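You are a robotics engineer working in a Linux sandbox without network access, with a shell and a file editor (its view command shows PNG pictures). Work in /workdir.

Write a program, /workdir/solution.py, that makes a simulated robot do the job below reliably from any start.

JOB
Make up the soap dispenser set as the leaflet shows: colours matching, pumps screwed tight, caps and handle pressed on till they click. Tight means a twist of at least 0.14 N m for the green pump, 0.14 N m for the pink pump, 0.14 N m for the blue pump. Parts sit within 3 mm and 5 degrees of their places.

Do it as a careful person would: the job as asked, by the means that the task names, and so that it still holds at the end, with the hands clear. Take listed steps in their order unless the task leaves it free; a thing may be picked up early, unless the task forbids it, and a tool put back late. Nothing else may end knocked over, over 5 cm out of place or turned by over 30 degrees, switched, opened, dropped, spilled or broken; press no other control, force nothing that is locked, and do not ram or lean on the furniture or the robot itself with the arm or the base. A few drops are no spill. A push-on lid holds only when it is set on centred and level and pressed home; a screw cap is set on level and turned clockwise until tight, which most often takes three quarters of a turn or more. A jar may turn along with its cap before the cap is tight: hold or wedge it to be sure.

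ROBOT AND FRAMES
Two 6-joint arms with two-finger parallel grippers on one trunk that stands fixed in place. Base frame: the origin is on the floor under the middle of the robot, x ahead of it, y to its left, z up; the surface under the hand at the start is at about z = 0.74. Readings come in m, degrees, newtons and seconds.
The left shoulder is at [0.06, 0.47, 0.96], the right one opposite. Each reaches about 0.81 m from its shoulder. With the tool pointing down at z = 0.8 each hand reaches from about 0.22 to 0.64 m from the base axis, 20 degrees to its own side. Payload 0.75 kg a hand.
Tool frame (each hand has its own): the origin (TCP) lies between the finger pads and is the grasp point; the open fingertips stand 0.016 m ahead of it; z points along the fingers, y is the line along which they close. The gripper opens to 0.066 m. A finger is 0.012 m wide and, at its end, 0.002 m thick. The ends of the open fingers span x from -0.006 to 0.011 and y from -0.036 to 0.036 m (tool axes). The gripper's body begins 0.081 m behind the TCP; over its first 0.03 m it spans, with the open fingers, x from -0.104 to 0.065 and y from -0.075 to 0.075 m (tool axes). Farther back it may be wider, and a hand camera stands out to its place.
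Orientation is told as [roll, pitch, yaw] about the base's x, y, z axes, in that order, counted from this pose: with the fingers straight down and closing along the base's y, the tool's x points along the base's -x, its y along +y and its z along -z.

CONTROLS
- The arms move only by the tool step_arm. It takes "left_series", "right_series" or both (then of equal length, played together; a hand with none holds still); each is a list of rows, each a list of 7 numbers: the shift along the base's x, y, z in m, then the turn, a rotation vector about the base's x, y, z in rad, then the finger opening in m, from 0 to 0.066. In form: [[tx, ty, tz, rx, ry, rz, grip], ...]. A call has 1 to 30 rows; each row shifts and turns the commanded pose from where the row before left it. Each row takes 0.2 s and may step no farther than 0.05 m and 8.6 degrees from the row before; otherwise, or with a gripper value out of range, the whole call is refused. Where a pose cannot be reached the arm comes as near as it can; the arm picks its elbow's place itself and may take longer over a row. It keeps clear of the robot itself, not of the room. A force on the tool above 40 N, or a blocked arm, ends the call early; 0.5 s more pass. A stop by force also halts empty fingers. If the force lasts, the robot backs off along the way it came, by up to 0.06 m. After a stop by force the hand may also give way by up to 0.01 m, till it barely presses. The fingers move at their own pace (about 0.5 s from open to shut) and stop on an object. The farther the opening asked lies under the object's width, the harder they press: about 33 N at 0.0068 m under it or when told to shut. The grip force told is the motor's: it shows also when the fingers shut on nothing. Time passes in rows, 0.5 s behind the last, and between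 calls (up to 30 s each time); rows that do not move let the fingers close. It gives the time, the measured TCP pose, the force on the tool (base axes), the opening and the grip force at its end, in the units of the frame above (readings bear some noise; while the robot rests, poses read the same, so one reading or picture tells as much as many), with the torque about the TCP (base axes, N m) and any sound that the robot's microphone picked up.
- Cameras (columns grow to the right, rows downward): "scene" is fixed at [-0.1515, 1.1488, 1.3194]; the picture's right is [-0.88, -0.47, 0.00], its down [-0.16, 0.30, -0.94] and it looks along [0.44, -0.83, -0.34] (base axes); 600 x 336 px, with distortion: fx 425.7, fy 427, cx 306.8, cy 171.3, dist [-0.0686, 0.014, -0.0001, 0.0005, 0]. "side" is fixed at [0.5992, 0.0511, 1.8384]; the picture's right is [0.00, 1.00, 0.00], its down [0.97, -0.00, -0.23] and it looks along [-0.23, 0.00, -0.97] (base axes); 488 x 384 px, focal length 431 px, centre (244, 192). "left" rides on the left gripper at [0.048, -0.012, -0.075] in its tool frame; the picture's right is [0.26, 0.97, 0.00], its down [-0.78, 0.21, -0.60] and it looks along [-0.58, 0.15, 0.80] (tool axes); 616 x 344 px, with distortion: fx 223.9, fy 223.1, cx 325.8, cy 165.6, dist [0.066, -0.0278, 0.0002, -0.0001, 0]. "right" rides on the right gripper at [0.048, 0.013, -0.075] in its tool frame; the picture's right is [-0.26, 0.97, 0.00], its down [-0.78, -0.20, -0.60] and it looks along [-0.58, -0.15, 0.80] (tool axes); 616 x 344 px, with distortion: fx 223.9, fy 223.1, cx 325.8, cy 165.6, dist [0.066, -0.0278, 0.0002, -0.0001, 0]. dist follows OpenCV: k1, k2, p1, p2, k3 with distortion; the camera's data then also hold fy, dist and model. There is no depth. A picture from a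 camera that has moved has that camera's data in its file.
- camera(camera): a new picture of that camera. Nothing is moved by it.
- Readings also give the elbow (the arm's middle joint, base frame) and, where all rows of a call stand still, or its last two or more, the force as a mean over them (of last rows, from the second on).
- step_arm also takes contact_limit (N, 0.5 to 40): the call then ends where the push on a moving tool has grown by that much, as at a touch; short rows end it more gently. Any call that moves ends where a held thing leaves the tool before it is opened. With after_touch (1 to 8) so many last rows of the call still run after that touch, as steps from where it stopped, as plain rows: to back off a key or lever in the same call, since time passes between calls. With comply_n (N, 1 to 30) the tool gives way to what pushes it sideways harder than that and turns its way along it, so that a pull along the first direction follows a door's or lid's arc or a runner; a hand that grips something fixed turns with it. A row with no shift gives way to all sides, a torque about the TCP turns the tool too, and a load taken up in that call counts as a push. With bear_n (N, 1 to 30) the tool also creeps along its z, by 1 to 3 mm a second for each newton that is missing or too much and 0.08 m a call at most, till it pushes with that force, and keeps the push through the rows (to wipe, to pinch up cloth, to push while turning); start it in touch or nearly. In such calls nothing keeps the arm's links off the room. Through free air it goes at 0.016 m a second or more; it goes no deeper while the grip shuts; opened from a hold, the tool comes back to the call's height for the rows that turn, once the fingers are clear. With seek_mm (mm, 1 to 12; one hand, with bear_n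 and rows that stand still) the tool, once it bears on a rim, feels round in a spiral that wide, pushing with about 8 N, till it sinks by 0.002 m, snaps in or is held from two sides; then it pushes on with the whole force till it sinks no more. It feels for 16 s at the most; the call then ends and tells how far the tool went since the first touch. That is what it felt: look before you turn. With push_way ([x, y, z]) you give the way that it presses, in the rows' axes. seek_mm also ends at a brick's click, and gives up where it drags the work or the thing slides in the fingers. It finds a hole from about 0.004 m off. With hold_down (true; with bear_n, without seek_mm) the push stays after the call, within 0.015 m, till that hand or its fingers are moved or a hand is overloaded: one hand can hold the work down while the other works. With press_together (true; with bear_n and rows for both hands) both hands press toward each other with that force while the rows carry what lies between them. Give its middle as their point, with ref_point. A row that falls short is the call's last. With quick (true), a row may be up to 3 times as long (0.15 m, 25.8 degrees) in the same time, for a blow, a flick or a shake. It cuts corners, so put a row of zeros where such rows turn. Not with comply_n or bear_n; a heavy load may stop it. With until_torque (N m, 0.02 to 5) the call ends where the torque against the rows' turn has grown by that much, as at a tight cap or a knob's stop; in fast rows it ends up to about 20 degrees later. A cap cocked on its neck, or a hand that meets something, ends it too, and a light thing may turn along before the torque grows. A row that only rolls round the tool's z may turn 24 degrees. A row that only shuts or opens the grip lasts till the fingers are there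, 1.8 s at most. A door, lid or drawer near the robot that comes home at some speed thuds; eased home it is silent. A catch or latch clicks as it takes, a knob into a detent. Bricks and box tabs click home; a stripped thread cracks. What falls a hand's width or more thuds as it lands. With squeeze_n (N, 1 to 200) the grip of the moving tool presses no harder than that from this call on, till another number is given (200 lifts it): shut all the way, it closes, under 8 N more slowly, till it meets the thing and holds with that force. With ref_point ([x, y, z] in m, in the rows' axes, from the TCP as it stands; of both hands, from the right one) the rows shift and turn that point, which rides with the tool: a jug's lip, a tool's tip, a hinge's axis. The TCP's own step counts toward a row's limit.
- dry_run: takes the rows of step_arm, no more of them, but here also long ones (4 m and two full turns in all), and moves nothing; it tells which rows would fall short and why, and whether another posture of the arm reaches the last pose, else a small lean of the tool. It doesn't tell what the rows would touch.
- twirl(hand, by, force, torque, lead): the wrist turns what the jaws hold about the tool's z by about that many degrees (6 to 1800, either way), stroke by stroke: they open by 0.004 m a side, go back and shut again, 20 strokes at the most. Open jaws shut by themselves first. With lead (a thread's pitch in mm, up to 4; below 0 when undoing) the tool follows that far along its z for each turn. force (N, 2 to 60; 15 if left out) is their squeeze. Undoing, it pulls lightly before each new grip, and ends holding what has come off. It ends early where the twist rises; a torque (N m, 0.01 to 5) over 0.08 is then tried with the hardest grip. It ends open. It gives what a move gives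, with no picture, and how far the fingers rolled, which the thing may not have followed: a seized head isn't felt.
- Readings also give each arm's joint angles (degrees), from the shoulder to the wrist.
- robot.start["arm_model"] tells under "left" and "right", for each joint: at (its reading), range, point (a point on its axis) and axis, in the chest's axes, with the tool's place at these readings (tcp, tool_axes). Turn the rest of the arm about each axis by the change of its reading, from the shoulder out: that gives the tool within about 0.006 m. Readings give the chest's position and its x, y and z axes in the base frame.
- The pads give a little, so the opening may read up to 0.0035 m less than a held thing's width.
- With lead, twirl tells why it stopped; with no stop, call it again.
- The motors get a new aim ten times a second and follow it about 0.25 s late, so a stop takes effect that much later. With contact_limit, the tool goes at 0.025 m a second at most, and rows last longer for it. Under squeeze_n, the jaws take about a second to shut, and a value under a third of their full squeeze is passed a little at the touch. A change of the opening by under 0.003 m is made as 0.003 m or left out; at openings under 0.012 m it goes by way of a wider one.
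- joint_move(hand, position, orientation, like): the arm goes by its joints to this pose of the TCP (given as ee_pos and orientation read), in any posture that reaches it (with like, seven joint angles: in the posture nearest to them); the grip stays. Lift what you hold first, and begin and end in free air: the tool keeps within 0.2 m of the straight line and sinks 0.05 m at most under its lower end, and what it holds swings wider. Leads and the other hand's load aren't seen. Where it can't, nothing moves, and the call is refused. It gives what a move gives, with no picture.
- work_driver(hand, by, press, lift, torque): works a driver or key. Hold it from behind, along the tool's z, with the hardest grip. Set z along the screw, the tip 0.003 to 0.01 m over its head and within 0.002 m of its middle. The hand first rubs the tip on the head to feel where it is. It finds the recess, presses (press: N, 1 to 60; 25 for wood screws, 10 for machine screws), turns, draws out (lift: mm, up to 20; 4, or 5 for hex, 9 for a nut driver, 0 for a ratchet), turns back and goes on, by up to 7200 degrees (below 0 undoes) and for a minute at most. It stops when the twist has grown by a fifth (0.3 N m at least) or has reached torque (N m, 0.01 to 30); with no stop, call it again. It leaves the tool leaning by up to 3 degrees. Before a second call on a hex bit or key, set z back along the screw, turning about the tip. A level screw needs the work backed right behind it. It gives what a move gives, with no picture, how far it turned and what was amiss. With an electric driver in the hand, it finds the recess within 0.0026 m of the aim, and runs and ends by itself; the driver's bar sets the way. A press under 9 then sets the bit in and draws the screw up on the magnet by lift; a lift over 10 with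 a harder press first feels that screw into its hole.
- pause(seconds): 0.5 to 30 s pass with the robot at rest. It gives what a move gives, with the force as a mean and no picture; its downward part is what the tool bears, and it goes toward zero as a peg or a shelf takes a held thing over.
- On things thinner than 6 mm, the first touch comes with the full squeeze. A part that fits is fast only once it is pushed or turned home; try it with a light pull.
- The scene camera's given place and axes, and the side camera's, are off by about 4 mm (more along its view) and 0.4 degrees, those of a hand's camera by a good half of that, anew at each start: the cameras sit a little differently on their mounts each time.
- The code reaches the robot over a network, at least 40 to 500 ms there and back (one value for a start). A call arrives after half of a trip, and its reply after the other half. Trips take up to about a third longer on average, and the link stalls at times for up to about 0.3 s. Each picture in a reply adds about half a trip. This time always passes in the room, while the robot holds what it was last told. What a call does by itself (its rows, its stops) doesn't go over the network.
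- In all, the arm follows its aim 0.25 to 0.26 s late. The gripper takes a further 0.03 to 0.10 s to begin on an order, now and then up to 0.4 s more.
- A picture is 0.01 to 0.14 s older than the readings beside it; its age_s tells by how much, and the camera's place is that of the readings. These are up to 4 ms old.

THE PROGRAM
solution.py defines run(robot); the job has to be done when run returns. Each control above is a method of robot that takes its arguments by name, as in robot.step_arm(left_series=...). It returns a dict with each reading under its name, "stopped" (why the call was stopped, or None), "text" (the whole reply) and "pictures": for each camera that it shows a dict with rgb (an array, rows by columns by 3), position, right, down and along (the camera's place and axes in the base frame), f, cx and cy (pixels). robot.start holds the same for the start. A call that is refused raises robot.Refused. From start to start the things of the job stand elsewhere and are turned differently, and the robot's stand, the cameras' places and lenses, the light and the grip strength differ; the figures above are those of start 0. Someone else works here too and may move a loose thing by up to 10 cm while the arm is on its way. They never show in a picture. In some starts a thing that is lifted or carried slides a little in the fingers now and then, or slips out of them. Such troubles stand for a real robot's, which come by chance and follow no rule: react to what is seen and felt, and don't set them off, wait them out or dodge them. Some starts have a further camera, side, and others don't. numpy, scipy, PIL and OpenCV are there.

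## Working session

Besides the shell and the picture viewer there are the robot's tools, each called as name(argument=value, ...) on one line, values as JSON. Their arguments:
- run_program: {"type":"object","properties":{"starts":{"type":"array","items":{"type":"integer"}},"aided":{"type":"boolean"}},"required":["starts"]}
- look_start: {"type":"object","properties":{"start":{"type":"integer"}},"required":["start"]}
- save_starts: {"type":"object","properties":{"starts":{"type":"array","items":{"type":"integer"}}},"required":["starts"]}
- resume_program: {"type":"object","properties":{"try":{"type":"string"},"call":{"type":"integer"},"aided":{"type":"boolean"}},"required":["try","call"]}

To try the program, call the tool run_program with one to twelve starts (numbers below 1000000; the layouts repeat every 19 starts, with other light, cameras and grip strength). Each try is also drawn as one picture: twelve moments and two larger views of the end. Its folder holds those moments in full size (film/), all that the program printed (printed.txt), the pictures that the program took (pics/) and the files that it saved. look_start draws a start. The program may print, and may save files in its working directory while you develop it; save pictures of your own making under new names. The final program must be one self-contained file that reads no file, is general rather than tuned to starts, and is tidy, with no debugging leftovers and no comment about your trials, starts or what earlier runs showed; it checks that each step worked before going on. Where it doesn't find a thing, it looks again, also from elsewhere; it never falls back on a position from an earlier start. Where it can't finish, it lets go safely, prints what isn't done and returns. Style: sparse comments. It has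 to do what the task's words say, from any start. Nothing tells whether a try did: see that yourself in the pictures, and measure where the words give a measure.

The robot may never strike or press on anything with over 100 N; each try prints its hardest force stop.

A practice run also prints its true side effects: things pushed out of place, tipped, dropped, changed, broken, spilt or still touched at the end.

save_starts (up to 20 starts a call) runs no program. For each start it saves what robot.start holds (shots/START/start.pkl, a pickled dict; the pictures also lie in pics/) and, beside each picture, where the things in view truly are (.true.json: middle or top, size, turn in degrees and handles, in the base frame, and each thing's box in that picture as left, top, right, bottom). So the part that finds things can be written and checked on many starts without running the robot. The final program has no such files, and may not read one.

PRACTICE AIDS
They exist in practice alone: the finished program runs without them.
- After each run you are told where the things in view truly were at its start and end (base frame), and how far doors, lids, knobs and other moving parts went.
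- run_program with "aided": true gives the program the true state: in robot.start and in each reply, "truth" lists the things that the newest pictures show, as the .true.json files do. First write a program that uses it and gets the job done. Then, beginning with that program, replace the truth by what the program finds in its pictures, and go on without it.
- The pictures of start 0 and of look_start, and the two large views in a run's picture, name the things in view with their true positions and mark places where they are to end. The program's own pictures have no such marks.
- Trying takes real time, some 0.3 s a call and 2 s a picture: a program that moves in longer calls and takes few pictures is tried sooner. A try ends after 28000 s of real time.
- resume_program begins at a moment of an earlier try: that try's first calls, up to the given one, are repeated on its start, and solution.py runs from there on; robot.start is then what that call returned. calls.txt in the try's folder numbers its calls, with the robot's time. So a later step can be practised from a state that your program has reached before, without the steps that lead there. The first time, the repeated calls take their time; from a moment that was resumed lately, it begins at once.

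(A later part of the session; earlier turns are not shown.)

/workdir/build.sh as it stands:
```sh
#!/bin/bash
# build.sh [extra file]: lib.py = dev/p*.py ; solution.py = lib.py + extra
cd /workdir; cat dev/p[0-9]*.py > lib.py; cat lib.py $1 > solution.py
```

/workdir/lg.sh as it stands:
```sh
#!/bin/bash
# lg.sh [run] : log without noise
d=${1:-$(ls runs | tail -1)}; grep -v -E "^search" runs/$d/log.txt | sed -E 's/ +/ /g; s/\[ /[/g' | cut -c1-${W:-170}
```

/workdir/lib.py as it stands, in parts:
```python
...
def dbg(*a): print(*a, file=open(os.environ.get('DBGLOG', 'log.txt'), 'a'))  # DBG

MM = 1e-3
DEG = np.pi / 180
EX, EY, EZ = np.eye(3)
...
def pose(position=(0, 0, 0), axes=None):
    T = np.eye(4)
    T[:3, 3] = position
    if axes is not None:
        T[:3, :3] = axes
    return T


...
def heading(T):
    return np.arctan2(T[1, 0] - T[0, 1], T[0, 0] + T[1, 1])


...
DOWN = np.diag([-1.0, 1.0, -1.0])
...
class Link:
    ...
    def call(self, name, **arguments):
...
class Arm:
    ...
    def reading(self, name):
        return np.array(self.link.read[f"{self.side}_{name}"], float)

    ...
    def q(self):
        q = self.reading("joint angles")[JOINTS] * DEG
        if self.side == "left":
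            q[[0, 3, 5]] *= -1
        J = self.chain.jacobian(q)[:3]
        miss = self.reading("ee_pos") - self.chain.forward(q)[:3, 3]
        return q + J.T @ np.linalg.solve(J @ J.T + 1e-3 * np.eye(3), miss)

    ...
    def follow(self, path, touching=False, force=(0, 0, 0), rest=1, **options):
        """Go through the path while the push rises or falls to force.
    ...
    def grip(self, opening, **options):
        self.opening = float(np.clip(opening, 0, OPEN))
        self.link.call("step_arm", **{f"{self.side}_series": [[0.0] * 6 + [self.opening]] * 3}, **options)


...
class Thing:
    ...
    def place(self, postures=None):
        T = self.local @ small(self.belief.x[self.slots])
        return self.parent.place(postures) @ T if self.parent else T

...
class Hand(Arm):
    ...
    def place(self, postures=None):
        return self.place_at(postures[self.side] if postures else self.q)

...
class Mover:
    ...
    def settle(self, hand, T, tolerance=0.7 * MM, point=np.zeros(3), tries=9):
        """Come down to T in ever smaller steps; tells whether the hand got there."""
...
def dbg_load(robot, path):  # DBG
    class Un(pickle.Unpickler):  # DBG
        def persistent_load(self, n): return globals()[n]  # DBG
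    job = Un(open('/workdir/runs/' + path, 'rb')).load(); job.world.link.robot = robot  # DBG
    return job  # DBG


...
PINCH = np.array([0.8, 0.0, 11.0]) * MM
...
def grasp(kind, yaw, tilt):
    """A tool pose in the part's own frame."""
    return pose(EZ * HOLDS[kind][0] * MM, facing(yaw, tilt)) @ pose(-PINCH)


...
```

```bash
cd /workdir && cat dev/p6_world.py dev/p7_move.py
```

```text
# ---------------------------------------------------------------- what is where

class Belief:
    """One Gaussian over the arms' errors and the poses of all things."""

    def __init__(self):
        self.x, self.P = np.zeros(0), np.zeros((0, 0))

    def reserve(self, deviations):
        slots = slice(len(self.x), len(self.x) + 6)
        self.x, self.P = np.pad(self.x, (0, 6)), np.pad(self.P, (0, 6))
        self.P[slots, slots] = np.diag(np.square(deviations))
        return slots


class Thing:
    """A rigid body that rides on a parent: the board, another part or a hand."""

    def __init__(self, belief, kind, solids, colour=None):
        self.belief, self.kind, self.solids, self.colour = belief, kind, solids, colour
        self.name = f"{colour} {kind}" if colour in COLOURS else kind
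        self.slots = belief.reserve(np.zeros(6))
        self.parent = self.local = None
        self.skin = np.vstack([apply(solid.place, solid.skin()) for solid in solids])

    @property
    def known(self):
        return self.local is not None

    def place(self, postures=None):
        T = self.local @ small(self.belief.x[self.slots])
        return self.parent.place(postures) @ T if self.parent else T

    def motion(self, postures=None):
        """How the body moves, as a twist in the base frame, with each number of the belief."""
        S = self.parent.motion(postures) if self.parent else np.zeros((6, len(self.belief.x)))
        S[:, self.slots] = adjoint(self.place(postures))
        return S

    def put(self, parent, local, deviations):
        self.parent, self.local = parent, local
        self.belief.x[self.slots] = self.belief.P[self.slots] = self.belief.P[:, self.slots] = 0
        self.loosen(deviations)

    def loosen(self, deviations, about=None):
        A = np.eye(6) if about is None else adjoint(inv(self.place()) @ about)
        self.belief.P[self.slots, self.slots] += A * np.square(deviations) @ A.T

    def attach(self, parent):
        """Ride on another parent from now on, without moving."""
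        T, F = self.place(), np.eye(len(self.belief.x))
        F[self.slots] = adjoint(inv(T)) @ (self.motion() - parent.motion())
        self.belief.P = F @ self.belief.P @ F.T
        self.belief.x[self.slots] = 0
        self.parent, self.local = parent, inv(parent.place()) @ T


class Hand(Arm):
    """An arm whose true pose differs from its readings by joint, base and tool errors."""

    def __init__(self, link, side, belief):
        super().__init__(link, side)
        self.belief, self.sign = belief, 1 if side == "left" else -1
        self.joint_slots = belief.reserve(np.array([0.8, 0.6, 0.6, 2.0, 2.0, 2.2]) * DEG)
        self.base_slots = belief.reserve(spread((3, 3, 1.5), (0.3, 0.4, 0)))
        self.tool_slots = belief.reserve(spread((0.5, 0.5, 0.7), (0.12, 0.12, 0)))
        view = View(link.read["pictures"][side])
        self.nominal = inv(self.chain.forward(self.q)) @ view.told
        self.mount = fit_mount(view, self.nominal, self.width)
        for piece in finger_pieces(self.width):
            view.blank(view.clear, self.mount, piece)
        self.open_view, self.tint = view, BOARD_TINT

    def base(self):
        return pose(self.chain.shoulder) @ small(self.belief.x[self.base_slots]) @ pose(-self.chain.shoulder)

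    def place_at(self, q):
        x = self.belief.x
        return self.base() @ self.chain.forward(q + x[self.joint_slots]) @ small(x[self.tool_slots])

    def place(self, postures=None):
        return self.place_at(postures[self.side] if postures else self.q)

    def motion(self, postures=None):
        q = postures[self.side] if postures else self.q
        T, S = self.place_at(q), np.zeros((6, len(self.belief.x)))
        S[:, self.joint_slots] = adjoint(pose(T[:3, 3])) @ self.chain.jacobian(q + self.belief.x[self.joint_slots])
        S[:, self.base_slots] = adjoint(pose(self.chain.shoulder))
        S[:, self.tool_slots] = adjoint(T)
        return S

    def solve(self, T, spare=0.0):
        """The joint readings at which the tool truly is at T, with spare room to the limits; or None."""
        x = self.belief.x
        q = self.chain.inverse(inv(self.base()) @ T @ inv(small(x[self.tool_slots])), -5 * DEG)
        if q is None:
            return None
        q = q - x[self.joint_slots]
        room = min((q - self.chain.low).min(), (self.chain.high - q).min(), q[4] - 8 * DEG, q[2] - self.chain.crook - 6 * DEG)
        return q if room > spare + 0.5 * DEG else None

    def balls(self, q):
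        """Palm and forearm as x, y, z, radius."""
        _, elbow, wrist, _ = self.chain.frames(q)
        return np.vstack([np.c_[apply(self.place_at(q), PALM[:, :3]), PALM[:, 3]],
                          np.c_[np.linspace(wrist, elbow, 7), np.full(7, 0.045)]])


class Shot:
    """A picture from a hand's camera and both arms' postures at that time."""

    def __init__(self, hand, picture, hands):
        self.hand, self.view = hand, View(picture, hand.tint)
        self.postures = {other.side: other.q for other in hands}
        self.number = hand.link.calls  # DBG
        q = hand.q
        J = hand.chain.jacobian(q) * spread(1, 0.2)[:, None] ** -1
        miss = between(hand.chain.forward(q), self.view.told @ inv(hand.nominal)) / spread(1, 0.2)
        self.postures[hand.side] = q + np.linalg.solve(J.T @ J + np.eye(6) / DEG ** 2, J.T @ miss)
        camera = self.camera
        for other in hands:
            T = other.place(self.postures)
            for piece in finger_pieces(other.width):
                points = apply(T, piece)
                if other is hand or ((points - camera[:3, 3]) @ camera[:3, 2]).min() > 0.02:
                    self.view.blank(self.view.clear, camera, points)

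    @property
    def camera(self):
        return self.hand.place(self.postures) @ self.hand.mount


class World:
    """Keeps the belief in step with the pictures by fitting the things' outlines."""

    def __init__(self, link):
        self.link, self.belief = link, Belief()
        self.hands = [Hand(link, side, self.belief) for side in ("left", "right")]
        self.board = Thing(self.belief, "board", board_solids())
        self.carrier = Thing(self.belief, "carrier", carrier_solids(), "wood")
        self.ticket = Thing(self.belief, "ticket", ticket_solids(), "ticket")
        self.handle = Thing(self.belief, "handle", handle_solids(), "wood")
        self.bottles, self.pumps, self.caps = (
            {colour: Thing(self.belief, kind, solids(colour), colour) for colour in COLOURS}
            for kind, solids in (("bottle", bottle_solids), ("pump", pump_solids), ("cap", cap_solids)))
        self.things = [self.board, self.carrier, self.ticket, self.handle,
                       *self.bottles.values(), *self.pumps.values(), *self.caps.values()]

    def placed(self, postures=None):
        places = [(thing, thing.place(postures)) for thing in self.things if thing.known]
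        return [(thing, solid, T @ solid.place) for thing, T in places for solid in thing.solids]

    def shoot(self, hand):
        return Shot(hand, self.link.call("camera", camera=hand.side)["pictures"][hand.side], self.hands)

    def match(self, shot, trust):
        """Outline misses in pixels, their slopes over the belief, search spans, weights and owners."""
        camera, placed = shot.camera, self.placed(shot.postures)
        edges = Edges(shot.view, camera, placed)
        owners = np.array([self.things.index(thing) for thing, _, _ in placed])[edges.solid]
        pull = np.c_[edges.normal, np.cross(edges.point, edges.normal)] / norm(edges.point - camera[:3, 3])[:, None]
        eye_motion = shot.hand.motion(shot.postures)
        J = -pull @ eye_motion
        for index in np.unique(owners):
            J[owners == index] += pull[owners == index] @ self.things[index].motion(shot.postures)
        doubt = np.sqrt(np.abs((J @ self.belief.P * J).sum(1))) * shot.view.focal[0]
        span = 2.5 + trust * np.minimum(3 * doubt + 1, 26)
        edges.measure(shot.view, camera, span)
        jitter = -pull @ np.c_[eye_motion[:, shot.hand.joint_slots] * 0.05 * DEG, np.eye(6, 3) * 0.2 * MM]
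        weight = edges.found / (1 + np.bincount(edges.solid, minlength=1)[edges.solid] / 15)
        scale = 1 / edges.per_pixel
        return edges.shift * scale, np.c_[J, jitter] * scale[:, None], span, weight, owners

    def fit(self, shots, trusts=(1, 0.6, 0.3, 0.1, 0)):
        """Update the belief. Returns for each thing how many outline points were due and how many were met."""
        belief, prior = self.belief, self.belief.x.copy()
        n = len(prior)
        for trust in trusts:
            matches = [self.match(shot, trust) for shot in shots]
            left = [miss for miss, *_ in matches]
            for tight in (0.8, 0.5, 0.3, 0.3):
                H, b, jitters = np.zeros((n, n)), np.zeros(n), []
                for (miss, J, span, weight, _), rest in zip(matches, left):
                    weighted = J.T * (weight / (0.2 * span) ** 2 / (1 + (rest / (tight * span)) ** 2) ** 2)
                    A, g = weighted @ J, weighted @ miss
                    jitter = np.linalg.solve(A[n:, n:] + np.eye(9), np.c_[A[n:, :n], g[n:]])
                    H += A[:n, :n] - A[:n, n:] @ jitter[:, :n]
                    b += g[:n] - A[:n, n:] @ jitter[:, n]
                    jitters.append(jitter)
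                P = np.linalg.solve(np.eye(n) + belief.P @ H, belief.P)
                step = prior + P @ (b + H @ (belief.x - prior)) - belief.x
                left = [miss - J @ np.r_[step, jitter[:, n] - jitter[:, :n] @ step]
                        for (miss, J, *_), jitter in zip(matches, jitters)]
            belief.x = belief.x + step
        belief.P = (P + P.T) / 2
        owners = np.hstack([match[4] for match in matches])
        met = np.hstack([(match[3] > 0) & (np.abs(rest) < 1.2) for match, rest in zip(matches, left)])
        seen = {thing: (np.sum(owners == index), np.sum(met[owners == index])) for index, thing in enumerate(self.things)}
        dbg_fit(self, shots, seen)  # DBG
        return seen

    def look(self, *hands):
        return self.fit([self.shoot(hand) for hand in hands])

    def find_board(self, shots):
        """Slide a plan of the grey board with its wooden fittings over a plan made from the pictures."""
        cell = 0.006
        grid = np.mgrid[0:1:cell, -0.95:0.95:cell, 0.76:0.77:1][..., 0].transpose(1, 2, 0)
        plan = np.zeros(grid.shape[:2], np.float32)
        for shot in shots:
            view = shot.view
            grey = (view.saturation < 0.2) & (view.light > 0.45 * np.median(view.light[view.clear > 0]))
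            plan += sample((view.masks["wood"] - grey) * view.clear, view.project(shot.camera, grid))
        plan = np.clip(plan, -2, 2)
        patch = np.mgrid[-0.18:0.33:cell, -0.53:0.53:cell, 0:1][..., 0].transpose(1, 2, 0)
        board, *fittings = [solid for solid in self.board.solids + self.carrier.solids if solid.stuff != "hole"]
        best = (-np.inf, None)
        for yaw in np.arange(-30, 31, 1.5) * DEG:
            local = (patch @ about_z(yaw))[..., :2]
            outside = [(np.abs(local - solid.place[:2, 3]) - solid.half[:2]).max(-1) for solid in [board] + fittings]
            nearest = np.min(outside[1:], 0)
            wood = np.minimum(-outside[0], nearest)
            template = np.where(wood < 0, outside[0] < 0.04, np.where(wood < 0.04, -1, -0.2))
            score = cv2.matchTemplate(plan, np.float32(template), cv2.TM_CCORR)
            i, j = np.unravel_index(score.argmax(), score.shape)
            if score[i, j] > best[0]:
                best = score[i, j], pose([*(grid[i, j] - patch[0, 0])[:2], 0.749], about_z(yaw))
        return best[1]

    def search(self, thing, shots):
        """Resting poses on the board or the table, best first, that put the thing on its colour in the pictures."""
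        board, maps = self.board.place(), []
        for shot in shots:
            view, camera = shot.view, shot.camera
            bare = np.median(view.light[(view.saturation < 0.2) & (view.clear > 0)])
            label = (view.saturation < 0.3) & (view.light > 1.2 * bare)
            evidence = (view.masks[thing.colour] + np.max([label] + [view.masks[c] for c in COLOURS], 0) - 1) * view.clear
            for other, solid, T in self.placed(shot.postures):
                if other is not thing and solid.stuff == thing.colour:
                    view.blank(evidence, camera, apply(T, solid.skin()), 6)
                elif solid.stuff == "wood":
                    hidden = np.ones_like(evidence)
                    view.blank(hidden, camera, apply(T, solid.skin()))
                    evidence = np.maximum(evidence, evidence * hidden)
            maps.append((evidence, view, camera))

        def votes(points):
            return np.array([sample(evidence, view.project(camera, apply(board, points))) for evidence, view, camera in maps])

        inner = np.vstack([apply(solid.place, solid.skin() * 0.85) for solid in thing.solids if solid.stuff == thing.colour])
        inner = inner[::len(inner) // 40 * 2 + 1]
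        spots = np.mgrid[-0.16:0.34:0.005, -0.66:0.66:0.005, 0:1].reshape(3, -1).T
        spots[:, 2] = -9 * MM * (self.board.solids[0].distance(spots - self.board.solids[0].place[:3, 3]) > MM)
        results = []
        for rest, turns in RESTS[thing.kind]:
            middle, found = apply(rest, inner).mean(0), []
            centred = votes(spots + EZ * middle[2])
            near = spots[(centred.max(0) > 0.5) & (centred.sum(0) > -0.5)]
            for yaw in np.arange(turns if len(near) else 0) * 2 * np.pi / turns:
                T = turn(EZ, yaw) @ pose(-middle * (1, 1, 0)) @ rest
                cast_votes = votes(near[:, None] + apply(T, inner))
                score = cast_votes.mean(2).sum(0) / (np.abs(cast_votes).mean(2).sum(0) + 0.4)
                score *= np.sqrt(np.maximum(cast_votes.max(0), 0).mean(1))
                found.append((score.max(), pose(near[score.argmax()]) @ T))
            results += sorted(found, key=lambda entry: -entry[0])[:3]
        dbg('search', thing.name, [(round(float(s), 2), *(T[:3, 3] / MM).round().tolist(), round(lean(T) / DEG)) for s, T in results[:3]])  # DBG
        return [T for score, T in results if score > max(0.25, 0.75 * max(score for score, _ in results))]

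    def locate(self, thing, shots):
        """Find a loose part anew in these pictures; tells whether that worked."""
        belief, best = self.belief, (0, None)
        thing.put(None, None, np.zeros(6))
        kept = belief.P
        for T in self.search(thing, shots):
            belief.P = np.zeros_like(kept)
            self.lay(thing, T, 6)
            due, met = self.fit(shots)[thing]
            merit = met / (due + 10) + 0.05 * (lean(T) < 20 * DEG)
            if merit > max(0.55, best[0]):
                best = merit, inv(self.board.place()) @ thing.place()
        belief.P = kept
        thing.put(None, None, np.zeros(6))
        if best[0]:
            self.lay(thing, best[1], 3)
        return thing.known

    def lay(self, thing, T, doubt):
        """Rest a part on the board or the table, known to some millimetres."""
        thing.put(self.board, T, spread(0.1, 0.1))
        lying = lean(T) > 20 * DEG
        thing.loosen(spread((doubt, doubt, 0.3), (0, 0, 2 * doubt * lying)), pose(apply(thing.place(), thing.skin.mean(0))))

    def take_stock(self, shots):
        """Find the board and what stands in its fittings; tells whether the pictures bear it out."""
        for hand in self.hands:
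            views = [shot.view for shot in shots if shot.hand is hand]
            for _ in range(2):
                hand.tint = np.median([view.neutral_tint() for view in views], 0)
                for view in views:
                    view.balance(hand.tint)
        self.board.put(None, self.find_board(shots), spread((15, 15, 2), (0.05, 0.05, 2)))
        self.carrier.put(self.board, pose(), spread((1, 1, 0), (0, 0, 0.5)))
        self.ticket.put(self.board, pose(np.r_[TICKET_STAND, 0] * MM), spread((0.5, 2, 0.1), (0.1, 1, 1)))
        self.handle.put(self.board, pose(np.r_[HANDLE_STAND, 0] * MM), spread((0.5, 0.5, 0.1), (0.1, 1, 0.2)))
        seen = self.fit(shots, (1, 1, 0.8, 0.6, 0.45, 0.3, 0.2, 0.1, 0))
        seats = [np.array([RACK_X, y, RACK_TOP]) * MM for y in RACK_Y]
        for colour, pump in self.pumps.items():
            collars = [apply(self.board.place(), seat + pump.skin[:16] * 0.8) for seat in seats]
            votes = sum(sample(shot.view.masks[colour], shot.view.project(shot.camera, collars)).mean(1) for shot in shots)
            pump.put(self.board, pose(seats[votes.argmax()]), spread((1.5, 1.5, 0.3), 0.3))
        return all(seen[thing][1] > max(0.5 * seen[thing][0], 60) for thing in (self.board, self.carrier))


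# ---------------------------------------------------------------- moving

SURROUND = surround_solids()
SIGHT = unit(np.array([-0.4, 0.0, 1.0]))


def facing(yaw, tilt=0.0):
    """Tool axes with level jaws. A tilt above zero raises the fingers toward the heading yaw."""
    return about_z(yaw) @ about_y(-tilt) @ DOWN


def eased(count):
    return (1 - np.cos(np.pi * np.arange(1, count + 1) / count)) / 2


class Mover:
    """Collision-free travel and fine positioning."""

    def __init__(self, world):
        self.world, self.random = world, np.random.default_rng(0)

    def other(self, hand):
        return next(other for other in self.world.hands if other is not hand)

    def held(self, hand):
        return next((thing for thing in self.world.things if thing.parent is hand), None)

    def obstacles(self, hand, ignore=()):
        board = self.world.board
        solids = [(solid, T) for thing, solid, T in self.world.placed() if thing.parent is not hand and thing not in ignore]
        solids += [(solid, board.place() @ solid.place) for solid in SURROUND if board.known]
        return solids + [(PLINTH, PLINTH.place)]

    def clearance(self, hand, postures, obstacles, width=None, cargo=None, alone=False):
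        """Least distance to the obstacles for each posture; cargo lists points in tool axes."""
        points = finger_points(hand.width if width is None else width)
        points = points if cargo is None else np.vstack([points, cargo])
        balls = np.array([np.vstack([np.c_[apply(hand.place_at(q), points), np.zeros(len(points))], hand.balls(q)])
                          for q in postures])
        centres, radii = balls[..., :3], balls[..., 3]
        least = np.full(len(postures), 0.1)
        low, high = centres.min((0, 1)), centres.max((0, 1))
        for solid, T in obstacles:
            if norm(np.clip(T[:3, 3], low, high) - T[:3, 3]) < solid.reach + 0.09:
                least = np.minimum(least, (solid.distance((centres - T[:3, 3]) @ T[:3, :3]) - radii).min(1))
        if not alone:
            other = self.other(hand)
            tips = np.c_[apply(other.place(), [(0, 0, -0.045), (0, 0, -0.01)]), (0.065, 0.045)]
            for *centre, radius in np.vstack([other.balls(other.q), tips]):
                least = np.minimum(least, (norm(centres - centre) - radii).min(1) - radius - 0.015)
        return least

    def route(self, hand, goal):
        """Postures to pass through on the way to the goal posture, or None."""
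        start, obstacles, thing = hand.q, self.obstacles(hand), self.held(hand)
        cargo = apply(inv(hand.place()) @ thing.place(), thing.skin) if thing else None
        ends = [hand.place_at(q) for q in (start, goal)]
        at_ends = self.clearance(hand, [start, goal], obstacles, cargo=cargo)

        def free(a, b):
            path = np.linspace(a, b, int(self.length(a, b) / 0.02) + 2)
            need = np.min([room - 2 * MM + 0.1 * self.length(path, q) for room, q in zip(at_ends, (start, goal))], 0)
            return (self.clearance(hand, path, obstacles, cargo=cargo) > np.minimum(need, 0.022)).all()

        if free(start, goal):
            return [goal]
        reached = [[start], [goal]]
        for attempt in range(160):
            end, size = attempt % 2, min(0.3 + attempt / 25, 1.5)
            inward = unit((hand.chain.shoulder - ends[end][:3, 3]) * (1, 1, 0))
            shift = size * (self.random.uniform(0.02, 0.16) * EZ + self.random.uniform(0, 0.08) * inward
                            + self.random.normal(0, 0.04 * size, 3) * (1, 1, 0))
            via = hand.solve(pose(shift) @ ends[end], 4 * DEG)
            if via is not None and free(reached[end][0], via):
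                reached[end].append(via)
                for far in sorted(reached[1 - end], key=lambda q: self.length(q, via))[:3] + reached[1 - end][3:][-1:]:
                    if free(via, far):
                        return ([far, via] if end else [via, far]) + [goal]
        return None

    @staticmethod
    def length(a, b):
        return norm((a - b) * (0.5, 0.45, 0.35, 0.3, 0.3, 0.2))

    def travel(self, hand, T):
        goal = hand.solve(T)
        stations = None if goal is None else self.route(hand, goal)
        if stations is None:
            raise Trouble(f"the {hand.side} hand finds no free way")
        path = [hand.q]
        for q in stations:
            if self.length(path[-1], q) > MM:
                path += list(path[-1] + np.outer(eased(int(self.length(path[-1], q) / 0.025) + 2), q - path[-1]))
        if path[1:] and not hand.follow(path[1:], rest=2):
            raise Trouble(f"the {hand.side} hand was stopped on its way")
        dbg('travel', hand.side, len(stations), len(path), T[:3, 3] / MM, between(T, hand.place()) / spread(1, 1))  # DBG

    def line(self, hand, T, step=0.008, touching=False, **options):
        """Straight to T; tells whether the move ran to its end."""
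        start = hand.place_at(hand.goal if touching else hand.q)
        twist = between(start, T)
        count = int(max(norm(twist[:3]), norm(twist[3:]) * 0.1) / step) + 1
        path = [hand.solve(nudge(start, twist * share)) for share in np.arange(1, count + 1) / count]
        if any(q is None for q in path) or np.abs(np.diff([hand.q] + path, axis=0)).max() > 40 * DEG:
            raise Trouble(f"out of the {hand.side} hand's reach")
        return hand.follow(path, touching, **options)

    def correct(self, hand, T, point):
        """One step toward T, judged at a point in tool axes. The big joints reverse only if it pays."""
        q, now = hand.q, hand.place()
        weight = np.array([1, 1, 0.8, 0.055, 0.055, 0.08])
        J = weight[:, None] * adjoint(pose(-now[:3, :3] @ point)) @ hand.chain.jacobian(q + hand.belief.x[hand.joint_slots])
        miss, options = weight * between(now @ pose(point), T @ pose(point)), []
        for used in itertools.product((0, 1), repeat=3):
            step = np.linalg.lstsq(J * (used + (1, 1, 1)), miss, rcond=0.01)[0]
            reversing = step * hand.lag < -1e-8
            options.append((norm(np.r_[J @ step - miss, 0.02 * step, reversing[:3] * (0.5 * MM, 1.8 * MM, 1.2 * MM)]), step))
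        return hand.follow([q + min(options, key=lambda option: option[0])[1]])

    def settle(self, hand, T, tolerance=0.7 * MM, point=np.zeros(3), tries=9):
        """Come down to T in ever smaller steps; tells whether the hand got there."""
        for attempt in range(tries + 1):
            miss = between(hand.place() @ pose(point), T @ pose(point))
            dbg('   settle', (miss / spread(1, 1)).round(1))  # DBG
            if norm(miss[:2]) < tolerance and -max(tolerance, MM) < miss[2] < 2.5 * MM and norm(miss[3:]) < 1.5 * DEG:
                return True
            if attempt < tries:
                short = raised(T, 0.25 * max(0, -miss[2] - 3 * MM))
                if norm(miss[:3]) > 15 * MM or norm(miss[3:]) > 4 * DEG:
                    self.line(hand, short)
                else:
                    self.correct(hand, short, point)
        return False

    def gaze(self, hand, target, distance, yaw, tilt=0.0):
        """The tool pose from which the hand's camera sees the target just beyond the fingertips."""
        axes = facing(yaw, tilt)
        return pose(target - axes @ (hand.mount[:3, 3] + distance * SIGHT), axes)

    def park(self, hand):
        self.travel(hand, pose((0.3, hand.sign * 0.5, 1.1), facing(0)))
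```

```bash
cd /workdir && cat dev/p8_dbg.py dev/p9_job.py dev/xc.py dev/x1.py; ls runs
```

```text
def dbg_fit(world, shots, seen):  # DBG
    n = world.link.calls  # DBG
    dbg('fit', n, [s.hand.side[0] for s in shots], ' '.join(f"{''.join(w[:2] for w in t.name.split()) if t.colour in COLOURS else t.name[:4]}:{b}/{a}" for t, (a, b) in seen.items() if a > 4))  # DBG
    for i, s in enumerate(shots):  # DBG
        v, cam = s.view, s.camera  # DBG
        e = Edges(v, cam, world.placed(s.postures)); e.measure(v, cam, 3)  # DBG
        im = cv2.resize(np.clip(v.raw[:, :, ::-1] * 120 / np.percentile(v.raw, 80), 0, 255).astype(np.uint8), None, fx=2, fy=2, interpolation=cv2.INTER_CUBIC)  # DBG
        for u, f, d in zip(v.project(cam, e.point) * 2 + .5, e.found, e.shift / e.per_pixel):  # DBG
            cv2.circle(im, (int(round(u[0])), int(round(u[1]))), 1, (0, 0, 255) if not f else (0, 255, 255) if abs(d) < 1.2 else (255, 0, 255), -1)  # DBG
        os.makedirs('ov', exist_ok=True); cv2.imwrite(f'ov/{s.number:04d}{s.hand.side[0]}.jpg', im, [1, 88])  # DBG
def dbg_truth(world, *things):  # DBG
    tr = world.link.__dict__.setdefault('tr', {})  # DBG
    if 'bottle carrier' not in tr: return  # DBG
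    o = world.link.__dict__.setdefault('origin', np.r_[tr['bottle carrier']['centre'][:2], .749] + [.006, 0, 0])  # DBG
    for t in things:  # DBG
        u = tr.get({'ticket': 'price ticket', 'handle': 'carrying handle', 'carrier': 'bottle carrier'}.get(t.name, t.name))  # DBG
        if u and t.known:  # DBG
            T = inv(world.board.place()) @ t.place(); c = apply(T, np.array({'bottle': (0, 0, 53), 'cap': (0, 0, 18.5), 'pump': (0, 0, -14), 'ticket': (0, 0, 21), 'handle': (0, 0, 94.5), 'carrier': (-6, 0, 17)}[t.kind]) * MM)  # DBG
            dbg('  truth', t.name, 'true', (u['centre'] - o) / MM, 'tilt', u.get('tilt'), 'yaw', u.get('yaw'), 'est-true', ((c - u['centre'] + o) / MM).round(1), 'lean %.1f' % (lean(T) / DEG))  # DBG
def dbg_save(job, name):  # DBG
    import types  # DBG
    link = job.world.link; robot, link.robot = link.robot, None  # DBG
    class Pk(pickle.Pickler):  # DBG
        def persistent_id(self, o): return o.__name__ if isinstance(o, type) and globals().get(o.__name__) is o and o.__name__ != 'Rotation' else None  # DBG
    link.read.pop('pictures', None); Pk(open(f'ck_{link.calls}.pkl', 'wb')).dump(job); link.robot = robot  # DBG
    dbg('CHECKPOINT', name, link.calls, 'time', link.read['time'])  # DBG
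def dbg_load(robot, path):  # DBG
    class Un(pickle.Unpickler):  # DBG
        def persistent_load(self, n): return globals()[n]  # DBG
    job = Un(open('/workdir/runs/' + path, 'rb')).load(); job.world.link.robot = robot  # DBG
    return job  # DBG


# ---------------------------------------------------------------- finding, picking and carrying

PINCH = np.array([0.8, 0.0, 11.0]) * MM
HEADINGS = np.arange(24) * 15 * DEG
# Where each part is pinched (height on its axis), how thick it is there and how wide the jaws come; mm.
HOLDS = {"bottle": (100.5, 33.6, 56), "pump": (10, 40.6, 60), "cap": (27, 35.6, 54),
         "ticket": (38, 3, 22), "handle": (180.5, 17.6, 44)}
# Survey views: the point looked at (y toward the hand's own side), heading and tilt.
SURVEYS = [[(0.44, 0.06, -30, 0), (0.64, 0.22, -5, 6), (0.4, 0.33, 0, 0)],
           [(0.32, 0.1, -50, -5), (0.5, 0.36, 60, 0), (0.52, 0.5, 0, 0)]]


def grasp(kind, yaw, tilt):
    """A tool pose in the part's own frame."""
    return pose(EZ * HOLDS[kind][0] * MM, facing(yaw, tilt)) @ pose(-PINCH)


def round_grasps(kind, tilts=(0, 12, 22, 30, 38, 45, 52, -15, -28)):
    return [(abs(tilt) * (1 if tilt > 0 else 2), [grasp(kind, yaw, tilt * DEG) for yaw in HEADINGS]) for tilt in tilts]


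def well_seen(seen, thing):
    due, met = seen[thing]
    return met >= max(0.45 * due, 8)


class Handler(Mover):

    def survey(self):
        world, shots = self.world, []
        fresh = world.belief.x.copy(), world.belief.P.copy()
        for hand in world.hands:
            self.park(hand)
        for views in SURVEYS:
            for hand in world.hands:
                for x, y, yaw, tilt in views:
                    self.travel(hand, self.gaze(hand, np.array([x, hand.sign * y, 0.75]), 0.44, hand.sign * yaw * DEG, tilt * DEG))
                    shots.append(world.shoot(hand))
            if world.take_stock(shots):
                break
            for thing in world.things:
                thing.put(None, None, np.zeros(6))
            world.belief.x, world.belief.P = fresh
        else:
            raise Trouble("the board with the carrier was not found")
        for thing in (*world.bottles.values(), *world.caps.values()):
            self.scout(thing, shots)

    def visible(self, view, camera, points, placed):
        eye = camera[:3, 3]
        _, depth = cast(placed, eye, unit(points - eye))
        return (depth > norm(points - eye) - 5 * MM) * sample(cv2.erode(view.clear, np.ones((17, 17))), view.project(camera, points))

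    def scout(self, thing, shots, near=None):
        """Look for a part, each time from where most of the unseen ground shows."""
        world = self.world
        spots = apply(world.board.place(), np.mgrid[-0.13:0.3:0.03, -0.6:0.6:0.03, 0.02:0.03].reshape(3, -1).T)
        odds = np.where(np.abs(apply(inv(world.board.place()), spots) - (0.075, 0, 0)) < (0.18, 0.45, 1), 1, 0.2).min(1)
        if near is not None:
            odds = 0.01 * odds + np.exp(-(norm((spots - near)[:, :2]) / 0.12) ** 2)
        for _ in range(10):
            if shots and (world.locate(thing, shots) or len(shots) > 2 and world.locate(thing, shots[-2:])):
                return
            thing.put(None, None, np.zeros(6))
            placed, options = world.placed(), []
            unseen = odds * 0.15 ** sum(self.visible(shot.view, shot.camera, spots, placed) for shot in shots)
            for spot in self.random.choice(spots, 150, p=unseen / unseen.sum()):
                hand = world.hands[int(spot[1] < self.random.normal(0, 0.08))]
                T = self.gaze(hand, spot, *self.random.uniform((0.3, -2, -0.4), (0.45, 2, 0.6)))
                if T[2, 3] > 0.99 and not self.held(hand) and hand.solve(T, 4 * DEG) is not None:
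                    options.append((unseen @ self.visible(hand.open_view, T @ hand.mount, spots, placed), hand, T))
            for _, hand, T in sorted(options, key=lambda option: -option[0])[:6]:
                try:
                    self.visit(hand, T)
                except Trouble:
                    continue
                shots.append(world.shoot(hand))
                world.fit(shots[-1:])
                break
        raise Trouble(f"the {thing.name} was not found")

    def visit(self, hand, T):
        """Travel, after sending the other hand home if it is in the way."""
        q = hand.solve(T)
        if q is not None and (self.clearance(hand, [q], [])[0] < 0.04 or self.route(hand, q) is None):
            self.park(self.other(hand))
        self.travel(hand, T)

    def ease(self, hand, T, rise, obstacles, width):
        """How awkward it is to come straight down to T; infinite where it cannot be done."""
        postures = [hand.solve(raised(T, height), 4 * DEG) for height in (0, rise / 3, rise)]
        if any(q is None for q in postures) or np.abs(postures[0] - postures[2]).max() > 60 * DEG:
            return np.inf
        room = self.clearance(hand, postures, obstacles, width, alone=True).min()
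        if room < 1.5 * MM:
            return np.inf
        stretch = max(0, 58 - min(q[2] for q in postures) / DEG)
        return 2 * max(0, 10 - room / MM) + 0.6 * stretch + 0.05 * np.abs(postures[0][[3, 5]]).sum() / DEG

    def plan(self, thing, families, goals, rises, beside=()):
        """The easiest hand, grasp and goal pose; a family is a cost and grasps that are alike at the goal."""
        now, best = thing.place(), (np.inf, None)
        _, thick, wide = np.array(HOLDS[thing.kind]) * MM
        for hand in self.world.hands:
            here, there = self.obstacles(hand, [thing]), self.obstacles(hand, [thing, *beside])
            for cost, grasps in families:
                if cost < best[0]:
                    picks = [cost + self.ease(hand, now @ G, rises[0], here, wide) for G in grasps]
                    G = grasps[np.argmin(picks)]
                    for goal in goals if min(picks) < best[0] else []:
                        total = min(picks) + self.ease(hand, goal @ G, rises[1], there, thick + 6 * MM)
                        if total < best[0]:
                            best = total, (hand, G, goal)
        if best[1]: dbg('plan', thing.name, round(best[0]), best[1][0].side, 'tilt', round(180 - lean(best[1][1]) / DEG), best[1][0].solve(now @ best[1][1]) // DEG, best[1][0].solve(best[1][2] @ best[1][1]) // DEG)  # DBG
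        return best[1]

    def holds(self, hand, thing):
        return abs(hand.width / MM - HOLDS[thing.kind][1] + 1.5) < 3.5

    def pick(self, thing, families, goals, rises, beside=()):
        """Take a part and lift it. Returns the hand and the goal pose that suits the grasp."""
        world = self.world
        for _ in range(5):
            if not thing.known:
                self.scout(thing, [])
            choice = self.plan(thing, families, goals, rises, beside)
            if choice is None:
                raise Trouble(f"no hand can bring the {thing.name} to its place")
            hand, G, goal = choice
            hand.opening = HOLDS[thing.kind][2] * MM
            self.visit(hand, raised(thing.place() @ G, 0.04))
            thing.loosen(spread((1.5, 1.5, 0), 0), pose(thing.place()[:3, 3]))
            shot = world.shoot(hand)
            if not well_seen(world.fit([shot]), thing):
                self.scout(thing, [shot], thing.place()[:3, 3])
                continue
            T = thing.place() @ G
            self.settle(hand, raised(T, 0.02), 1.5 * MM, PINCH)
            self.settle(hand, T, MM, PINCH, 6)
            hand.grip(0, squeeze_n=200)
            dbg('gripped', thing.name, hand.width, hand.reading('gripper_force'), between(T, hand.place()) / spread(1, 1))  # DBG
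            if not self.holds(hand, thing):
                hand.grip(HOLDS[thing.kind][2] * MM)
                self.line(hand, raised(T, 0.04))
                continue
            thing.attach(hand)
            thing.local[1, 3] -= apply(thing.local @ G, PINCH)[1]
            thing.loosen(spread(0.6, 1), hand.place() @ pose(PINCH))
            self.line(hand, raised(hand.place(), rises[0]))
            return hand, goal
        raise Trouble(f"the {thing.name} could not be gripped")

    def tool_for(self, hand, thing, T):
        """The tool pose that brings the held part to T."""
        return T @ inv(thing.place()) @ hand.place()

    def offset(self, thing, T, point=np.zeros(3)):
        return apply(thing.place(), point) - apply(T, point)

    def align(self, hand, thing, T, tolerance, point=np.zeros(3)):
        self.settle(hand, self.tool_for(hand, thing, T), tolerance, apply(inv(hand.place()) @ thing.place(), point))

    def watch(self, hand, targets, distances=(0.2, 0.25, 0.31, 0.38)):
        """Bring a free hand's camera to where it sees the targets from the side; tells whether it got there."""
        placed, obstacles, options = self.world.placed(), self.obstacles(hand), []
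        for distance in distances:
            for tilt in (25, 40):
                for yaw in HEADINGS:
                    T = self.gaze(hand, targets.mean(0), distance, yaw, tilt * DEG)
                    q = hand.solve(T, 4 * DEG)
                    if q is not None and self.clearance(hand, [q], obstacles, OPEN)[0] > 0.035:
                        share = self.visible(hand.open_view, T @ hand.mount, targets, placed).mean()
                        options.append((distance - 0.4 * share + 0.1 * self.length(q, hand.q) - 0.001 * tilt, T))
        hand.opening = OPEN
        for _, T in sorted(options, key=lambda option: option[0])[:4]:
            if self.route(hand, hand.solve(T)):
                self.travel(hand, T)
                return True
        return False

def rep(h,*a): dbg(*a,'F',h.reading('wrist_force'),'T',h.reading('wrist_torque'),'w',h.width,'q6 %.0f lag6 %.1f'%(h.q[5]/DEG,(h.goal[5]-h.q[5])/DEG))
def tru(w,*names):
    t={t['name']:t for t in w.link.read['truth']}; return [(*[round(v*1000) for v in t[n]['centre']],int(t[n]['yaw'])) for n in names if n in t]
def run(robot):
    m=dbg_load(robot,'013_start1/ck_158.pkl'); w=m.world; h=w.hands[1]; o=w.hands[0]; b=w.bottles['blue']; p=w.pumps['blue']; E6=np.eye(6)[5]*DEG
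    h.follow([h.q],True); rep(h,'relaxed'); p.put(b,pose(EZ*.098),spread((.5,.5,1),.5))
    for stroke in range(4):
        h.grip(.052); m.line(h,raised(h.place(),.012)); h.follow(np.linspace(h.q,np.r_[h.q[:5],-165*DEG],25)[1:])
        w.carrier.loosen(spread((2,2,0),(0,0,1))); p.loosen(spread((0,0,2),0)); w.look(h); dbg(inv(b.place())@p.place()[:,3]/MM); dbg_save(m,stroke)
        T=pose(p.place()[:3,3])@grasp('pump',heading(h.place()@pose(axes=DOWN)),0); m.settle(h,T,.7*MM,PINCH); h.grip(0); rep(h,'grip'); z=h.place()[2,3]
        h.follow([h.q]*4,force=-EZ*18); rep(h,'press')
        n=1 if stroke<2 else 16
        for k in range(n):
            h.follow(np.linspace(h.goal,h.goal+E6*330/n,48//n+1)[1:],True,force=-EZ*18); rep(h,tru(w,'blue pump','blue bottle'),'%.1f'%((h.place()[2,3]-z)/MM))
        h.follow([h.q]*3,True); rep(h,'relaxed')
    w.look(h,o)
002_start7
003_start2
004_start13
005_start11
005_start14
005_start2
006_start2
007_start1
009_start1
009_start3
010_start100
010_start101
010_start102
010_start103
010_start109
010_start112
011_start1
012_start1
013_start1
014_start1
015_start1
016_start1
```

```bash
cd /workdir && ./lg.sh 016_start1 | grep -v settle | tail -70; ls runs/016_start1; ls start0/pics; cat start0/pics/000_side.true.json 2>/dev/null | head -5
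```

```text
relaxed F [0.9 2.3 -2.2] T [-0.02 0.19 0.04] w 0.0385 q6 4 lag6 0.0
fit 163 ['r'] boar:69/69 carr:35/48 grbo:25/76 pibo:71/133 blbo:39/43 blpu:62/89 grca:0/12
[-0.48 -0.07 99.87 1000. ]
CHECKPOINT 0 163 time 337.6
grip F [1.2 0.1 -0.1] T [0.05 -0.06 -0.05] w 0.0398 q6 -164 lag6 -0.2
press F [1.9 1.3 14.8] T [-0.04 0.01 -0.02] w 0.0398 q6 -164 lag6 0.1
[(361, -130, 837, -31), (361, -130, 808, 117)] -3.7 F [3.1 0.4 10.8] T [-0.06 0.02 0.1 ] w 0.0396 q6 166 lag6 0.7
relaxed F [1. 0.6 9.2] T [-0.09 0.13 -0.02] w 0.0396 q6 166 lag6 0.0
fit 182 ['r'] boar:65/67 carr:45/46 grbo:35/68 pibo:74/139 blbo:37/41 blpu:62/84
[-0.6 -0.18 97.17 1000. ]
CHECKPOINT 1 182 time 379.9
grip F [-3.3 -4. -0.3] T [0.05 -0.02 0.06] w 0.0398 q6 -164 lag6 -0.4
press F [0.2 -0.9 18.9] T [-0.15 0.12 -0.08] w 0.0398 q6 -164 lag6 0.0
[(361, -129, 834, -2), (361, -129, 808, 112)] -4.8 F [1.6 0.3 13.9] T [0.07 -0.07 0.11] w 0.0394 q6 166 lag6 0.1
relaxed F [-2.9 -4.4 0. ] T [0.07 -0.05 -0.06] w 0.0394 q6 166 lag6 0.0
fit 199 ['r'] boar:63/66 carr:35/43 grbo:38/67 pibo:69/139 blbo:24/48 blpu:52/86 grca:0/12
[-0.75 -0.25 96.01 1000. ]
CHECKPOINT 2 199 time 419.6
grip F [2.5 3.6 0.3] T [0.02 -0.05 0.01] w 0.0396 q6 -166 lag6 0.1
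press F [1.3 2.3 10.5] T [0.16 -0.15 -0.04] w 0.0396 q6 -166 lag6 0.1
[(360, -130, 834, -24), (361, -130, 808, 110)] -0.5 F [2.8 2.3 10.2] T [0.02 -0.03 0.11] w 0.0396 q6 -145 lag6 -0.1
[(360, -130, 834, -45), (361, -130, 808, 110)] -0.5 F [1.1 0.3 10.2] T [0.09 -0.09 0.06] w 0.0396 q6 -125 lag6 0.0
[(361, -131, 834, -65), (361, -131, 808, 99)] -0.5 F [3.3 3. 10.3] T [-0.04 0. 0.17] w 0.0396 q6 -104 lag6 0.2
[(361, -131, 834, -86), (361, -131, 808, 81)] -0.6 F [4. 3.6 12.3] T [-0.04 0.02 0.15] w 0.0396 q6 -84 lag6 0.2
[(362, -131, 834, -106), (362, -130, 808, 60)] -0.5 F [1.2 2.1 10.5] T [-0.03 -0.05 0.14] w 0.0396 q6 -63 lag6 0.4
[(362, -131, 834, -127), (362, -130, 808, 40)] -0.6 F [0.3 2.3 10.7] T [-0.05 -0.11 0.1 ] w 0.0396 q6 -43 lag6 0.6
[(362, -131, 834, -148), (362, -130, 808, 19)] -0.6 F [2.6 2.5 12.6] T [-0.02 -0.17 0.19] w 0.0396 q6 -22 lag6 0.4
[(362, -131, 834, -168), (362, -131, 808, -2)] -0.4 F [1.4 0.7 10.2] T [0.03 -0.21 0.15] w 0.0396 q6 -1 lag6 0.3
[(362, -131, 834, 171), (362, -130, 808, -23)] -0.4 F [0.8 1.8 10.8] T [-0.06 -0.11 0.11] w 0.0396 q6 20 lag6 0.3
[(362, -131, 834, 150), (362, -131, 808, -43)] -0.4 F [-0.1 1.6 9.7] T [-0.03 -0.19 0.16] w 0.0396 q6 40 lag6 0.4
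[(362, -131, 834, 130), (362, -131, 808, -63)] -0.3 F [1.1 2. 10.8] T [0.01 -0.09 0.17] w 0.0396 q6 60 lag6 0.6
[(361, -131, 834, 109), (361, -131, 808, -84)] -0.4 F [0.5 1.8 9.1] T [0. -0.07 0.17] w 0.0396 q6 82 lag6 0.2
[(361, -131, 834, 88), (361, -131, 808, -105)] -0.5 F [1.9 2.6 12.7] T [-0.09 0.21 0.11] w 0.0396 q6 102 lag6 0.0
[(361, -131, 834, 68), (361, -131, 808, -123)] -0.4 F [0.1 1.5 9.3] T [-0.02 -0.05 0.14] w 0.0396 q6 123 lag6 0.3
[(361, -131, 834, 48), (361, -131, 808, -144)] -0.4 F [0.4 2. 9.3] T [0.05 -0.08 0.16] w 0.0396 q6 143 lag6 0.6
[(361, -131, 834, 27), (361, -131, 808, -165)] -0.4 F [-0.1 1. 9.3] T [0.08 -0.09 0.15] w 0.0396 q6 164 lag6 0.2
relaxed F [4.4 5.6 0.3] T [0.08 0.08 -0.01] w 0.0396 q6 164 lag6 -0.1
fit 227 ['r'] boar:68/68 carr:44/47 grbo:41/65 pibo:40/138 blbo:40/42 blpu:64/81 grca:6/14
[-0.81 -0.29 92.43 1000. ]
CHECKPOINT 3 227 time 469.8
grip F [-2.5 -3.5 0.1] T [0.05 -0.06 -0.07] w 0.0396 q6 -164 lag6 -0.3
press F [0.9 -1.2 16.8] T [0.14 0.01 0.09] w 0.0396 q6 -164 lag6 -0.3
[(360, -129, 834, 6), (360, -129, 808, 174)] -0.6 F [-1.3 -2.1 16.3] T [0.22 0.03 0.14] w 0.0394 q6 -144 lag6 0.1
[(360, -129, 833, -14), (360, -129, 808, 157)] -0.7 F [-0.2 -2.8 18. ] T [0.1 -0.09 0.18] w 0.0394 q6 -124 lag6 0.5
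[(360, -129, 833, -35), (360, -129, 808, 136)] -0.8 F [-1.8 -1.7 15.8] T [0.19 -0.15 0.14] w 0.0392 q6 -103 lag6 0.3
[(360, -129, 833, -56), (360, -129, 808, 115)] -0.9 F [-1.2 -1.8 17.5] T [0.02 -0.02 0.17] w 0.0392 q6 -82 lag6 0.3
[(360, -129, 833, -76), (360, -129, 808, 94)] -0.9 F [-0.6 -2.3 17.1] T [0.08 -0.04 0.16] w 0.0392 q6 -62 lag6 0.5
[(360, -129, 833, -97), (360, -129, 808, 73)] -1.0 F [-2.6 -2.9 16.9] T [-0.01 0.02 0.12] w 0.0392 q6 -41 lag6 0.3
[(360, -129, 833, -118), (360, -129, 808, 53)] -1.3 F [0.2 0.5 17.8] T [-0.08 0.14 0.14] w 0.0392 q6 -20 lag6 0.4
[(360, -128, 833, -139), (360, -129, 808, 32)] -1.5 F [1.7 -0.3 19.7] T [-0.07 0.14 0.16] w 0.0392 q6 0 lag6 0.3
[(360, -129, 833, -160), (360, -129, 808, 11)] -1.6 F [-0.5 -1.7 14. ] T [0.17 -0.06 0.19] w 0.0392 q6 21 lag6 0.6
[(360, -129, 834, 180), (360, -129, 808, -9)] -1.7 F [1.9 1.4 16.7] T [-0.06 0.06 0.18] w 0.0392 q6 41 lag6 0.6
[(360, -129, 833, 159), (360, -129, 808, -30)] -1.7 F [-0.4 -1.6 15.5] T [0.15 -0.13 0.13] w 0.0392 q6 62 lag6 0.6
[(360, -128, 833, 138), (360, -128, 808, -51)] -1.6 F [1.2 1.1 18. ] T [0.03 0.11 0.14] w 0.0392 q6 83 lag6 0.5
[(360, -128, 833, 118), (360, -129, 808, -72)] -1.7 F [1.7 2.7 15.7] T [-0.06 0.05 0.11] w 0.0389 q6 103 lag6 0.7
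[(360, -128, 833, 97), (360, -129, 808, -93)] -1.8 F [2.4 0.8 17.5] T [0.01 0.03 0.13] w 0.0389 q6 124 lag6 0.5
[(360, -128, 833, 76), (360, -128, 808, -113)] -1.9 F [-1.1 -0.2 16. ] T [-0.01 -0.06 0.15] w 0.0389 q6 144 lag6 0.8
[(360, -129, 833, 55), (360, -129, 808, -134)] -1.9 F [1.7 0.6 15.1] T [0.08 0.02 0.16] w 0.0389 q6 165 lag6 0.6
relaxed F [-0.5 -0.9 3.1] T [0.09 0.05 -0.03] w 0.0389 q6 165 lag6 0.2
fit 254 ['r', 'l'] boar:146/181 carr:36/45 pibo:69/112 blbo:1/68 grpu:17/34 pipu:7/18 blpu:37/110 grca:31/40 pica:7/11 blca:25/25
calls.txt
ck_163.pkl
ck_182.pkl
ck_199.pkl
ck_227.pkl
film
film.png
log.txt
ov
pics
printed.txt
solution.py
trace.pkl
000_left.json
000_left.png
000_right.json
000_right.png
000_scene.json
000_scene.png
000_side.json
000_side.png
```

View /workdir/start0/pics/000_scene.png

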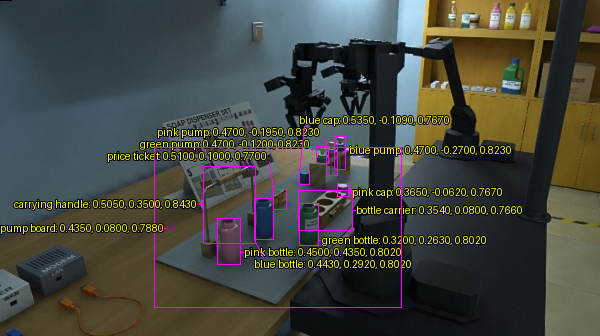

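```bash
cd /workdir && cat > dev/xc.py <<'EOF'

def rep(h,*a): dbg(*a,'F',h.reading('wrist_force'),'T',h.reading('wrist_torque'),'w',h.width,'q6 %.0f lag6 %.1f'%(h.q[5]/DEG,(h.goal[5]-h.q[5])/DEG))
def tru(w,*names):
    t={t['name']:t for t in w.link.read['truth']}; return [(*[round(v*1000,1) for v in t[n]['centre']],t[n]['yaw'],t[n].get('tilt')) for n in names if n in t]
def tq(h,n=6):
    v=[]
    for _ in range(n): h.link.call('pause',seconds=.5); v.append(h.reading('wrist_torque')[2])
    return np.round(np.mean(v),3), np.round(np.std(v),3)
EOF
cat > dev/x1.py <<'EOF'
def run(robot):
    m=dbg_load(robot,'016_start1/ck_227.pkl'); w=m.world; h=w.hands[1]; o=w.hands[0]; b=w.bottles['blue']; p=w.pumps['blue']; E6=np.eye(6)[5]*DEG
    T=pose(p.place()[:3,3])@grasp('pump',heading(h.place()@pose(axes=DOWN)),0); m.settle(h,T,.7*MM,PINCH); h.grip(0); rep(h,'grip'); z=h.place()[:3,3]
    for fz,fy in ((5,0),(18,0),(30,0),(18,2),(18,4),(18,6),(18,8),(25,8),(25,11)):
        f=-EZ*fz+EY*fy
        h.follow([h.goal]*3,True,force=f)
        h.follow(np.linspace(h.goal,h.goal+E6*35,8)[1:],True,force=f); t=tru(w,'blue pump','blue bottle','bottle carrier')
        rep(h,fz,fy,tq(h),'rel',(t[0][3]-t[1][3])%360,t[1:],((h.place()[:3,3]-z)/MM).round(1))
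    dbg(w.link.call('pause',seconds=3)['text'])
    h.follow([h.goal]*3,True); rep(h,'relaxed')
EOF
./build.sh "dev/xc.py dev/x1.py"
```

```text
(no output)
```

resume_program(try="016_start1", call=227, aided=true)

```text
start 1: the program ran to its end; ended at 588 s after 80 calls; force stops 0; side effects: pump bottle2 is still touched; pump head2 is still touched; picture: runs/017_start1/film.png
truly, at the start (base frame, m): green bottle middle [0.492, 0.031, 0.802], turned 68.0 degrees; pink bottle middle [0.32, 0.145, 0.802], turned 23.0 degrees; blue bottle middle [0.435, 0.323, 0.802], turned 153.0 degrees; price ticket middle [0.51, -0.05, 0.77], turned -90.0 degrees; green pump middle [0.47, -0.27, 0.823], turned -90.0 degrees; green cap middle [0.301, -0.262, 0.767], turned 100.0 degrees; pink pump middle [0.47, -0.345, 0.823], turned -90.0 degrees; pink cap middle [0.378, -0.448, 0.767], turned 143.0 degrees; blue pump middle [0.47, -0.42, 0.823], turned -90.0 degrees; blue cap middle [0.572, -0.27, 0.767], turned -100.0 degrees; carrying handle middle [0.505, 0.2, 0.843], turned -90.0 degrees; bottle carrier middle [0.354, -0.07, 0.766], turned -90.0 degrees; pump board middle [0.435, -0.07, 0.788], turned -90.0 degrees
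truly, at the end (base frame, m): green bottle middle [0.358, -0.012, 0.808], turned 67.0 degrees; pink bottle middle [0.356, -0.07, 0.808], turned 8.0 degrees; blue bottle middle [0.355, -0.128, 0.809], turned -90.0 degrees; price ticket middle [0.51, -0.049, 0.77], turned -90.0 degrees; green pump middle [0.47, -0.269, 0.823], turned -90.0 degrees; green cap middle [0.301, -0.261, 0.767], turned 100.0 degrees; pink pump middle [0.47, -0.344, 0.823], turned -90.0 degrees; pink cap middle [0.378, -0.447, 0.767], turned 143.0 degrees; blue pump middle [0.355, -0.128, 0.834], turned 85.0 degrees; blue cap middle [0.572, -0.269, 0.767], turned -100.0 degrees; carrying handle middle [0.505, 0.201, 0.843], turned -90.0 degrees; bottle carrier middle [0.35, -0.07, 0.766], turned -92.0 degrees; pump board middle [0.435, -0.069, 0.788], turned -90.0 degrees; leaflet middle [0.776, -0.167, 0.873], turned -91.0 degrees
```

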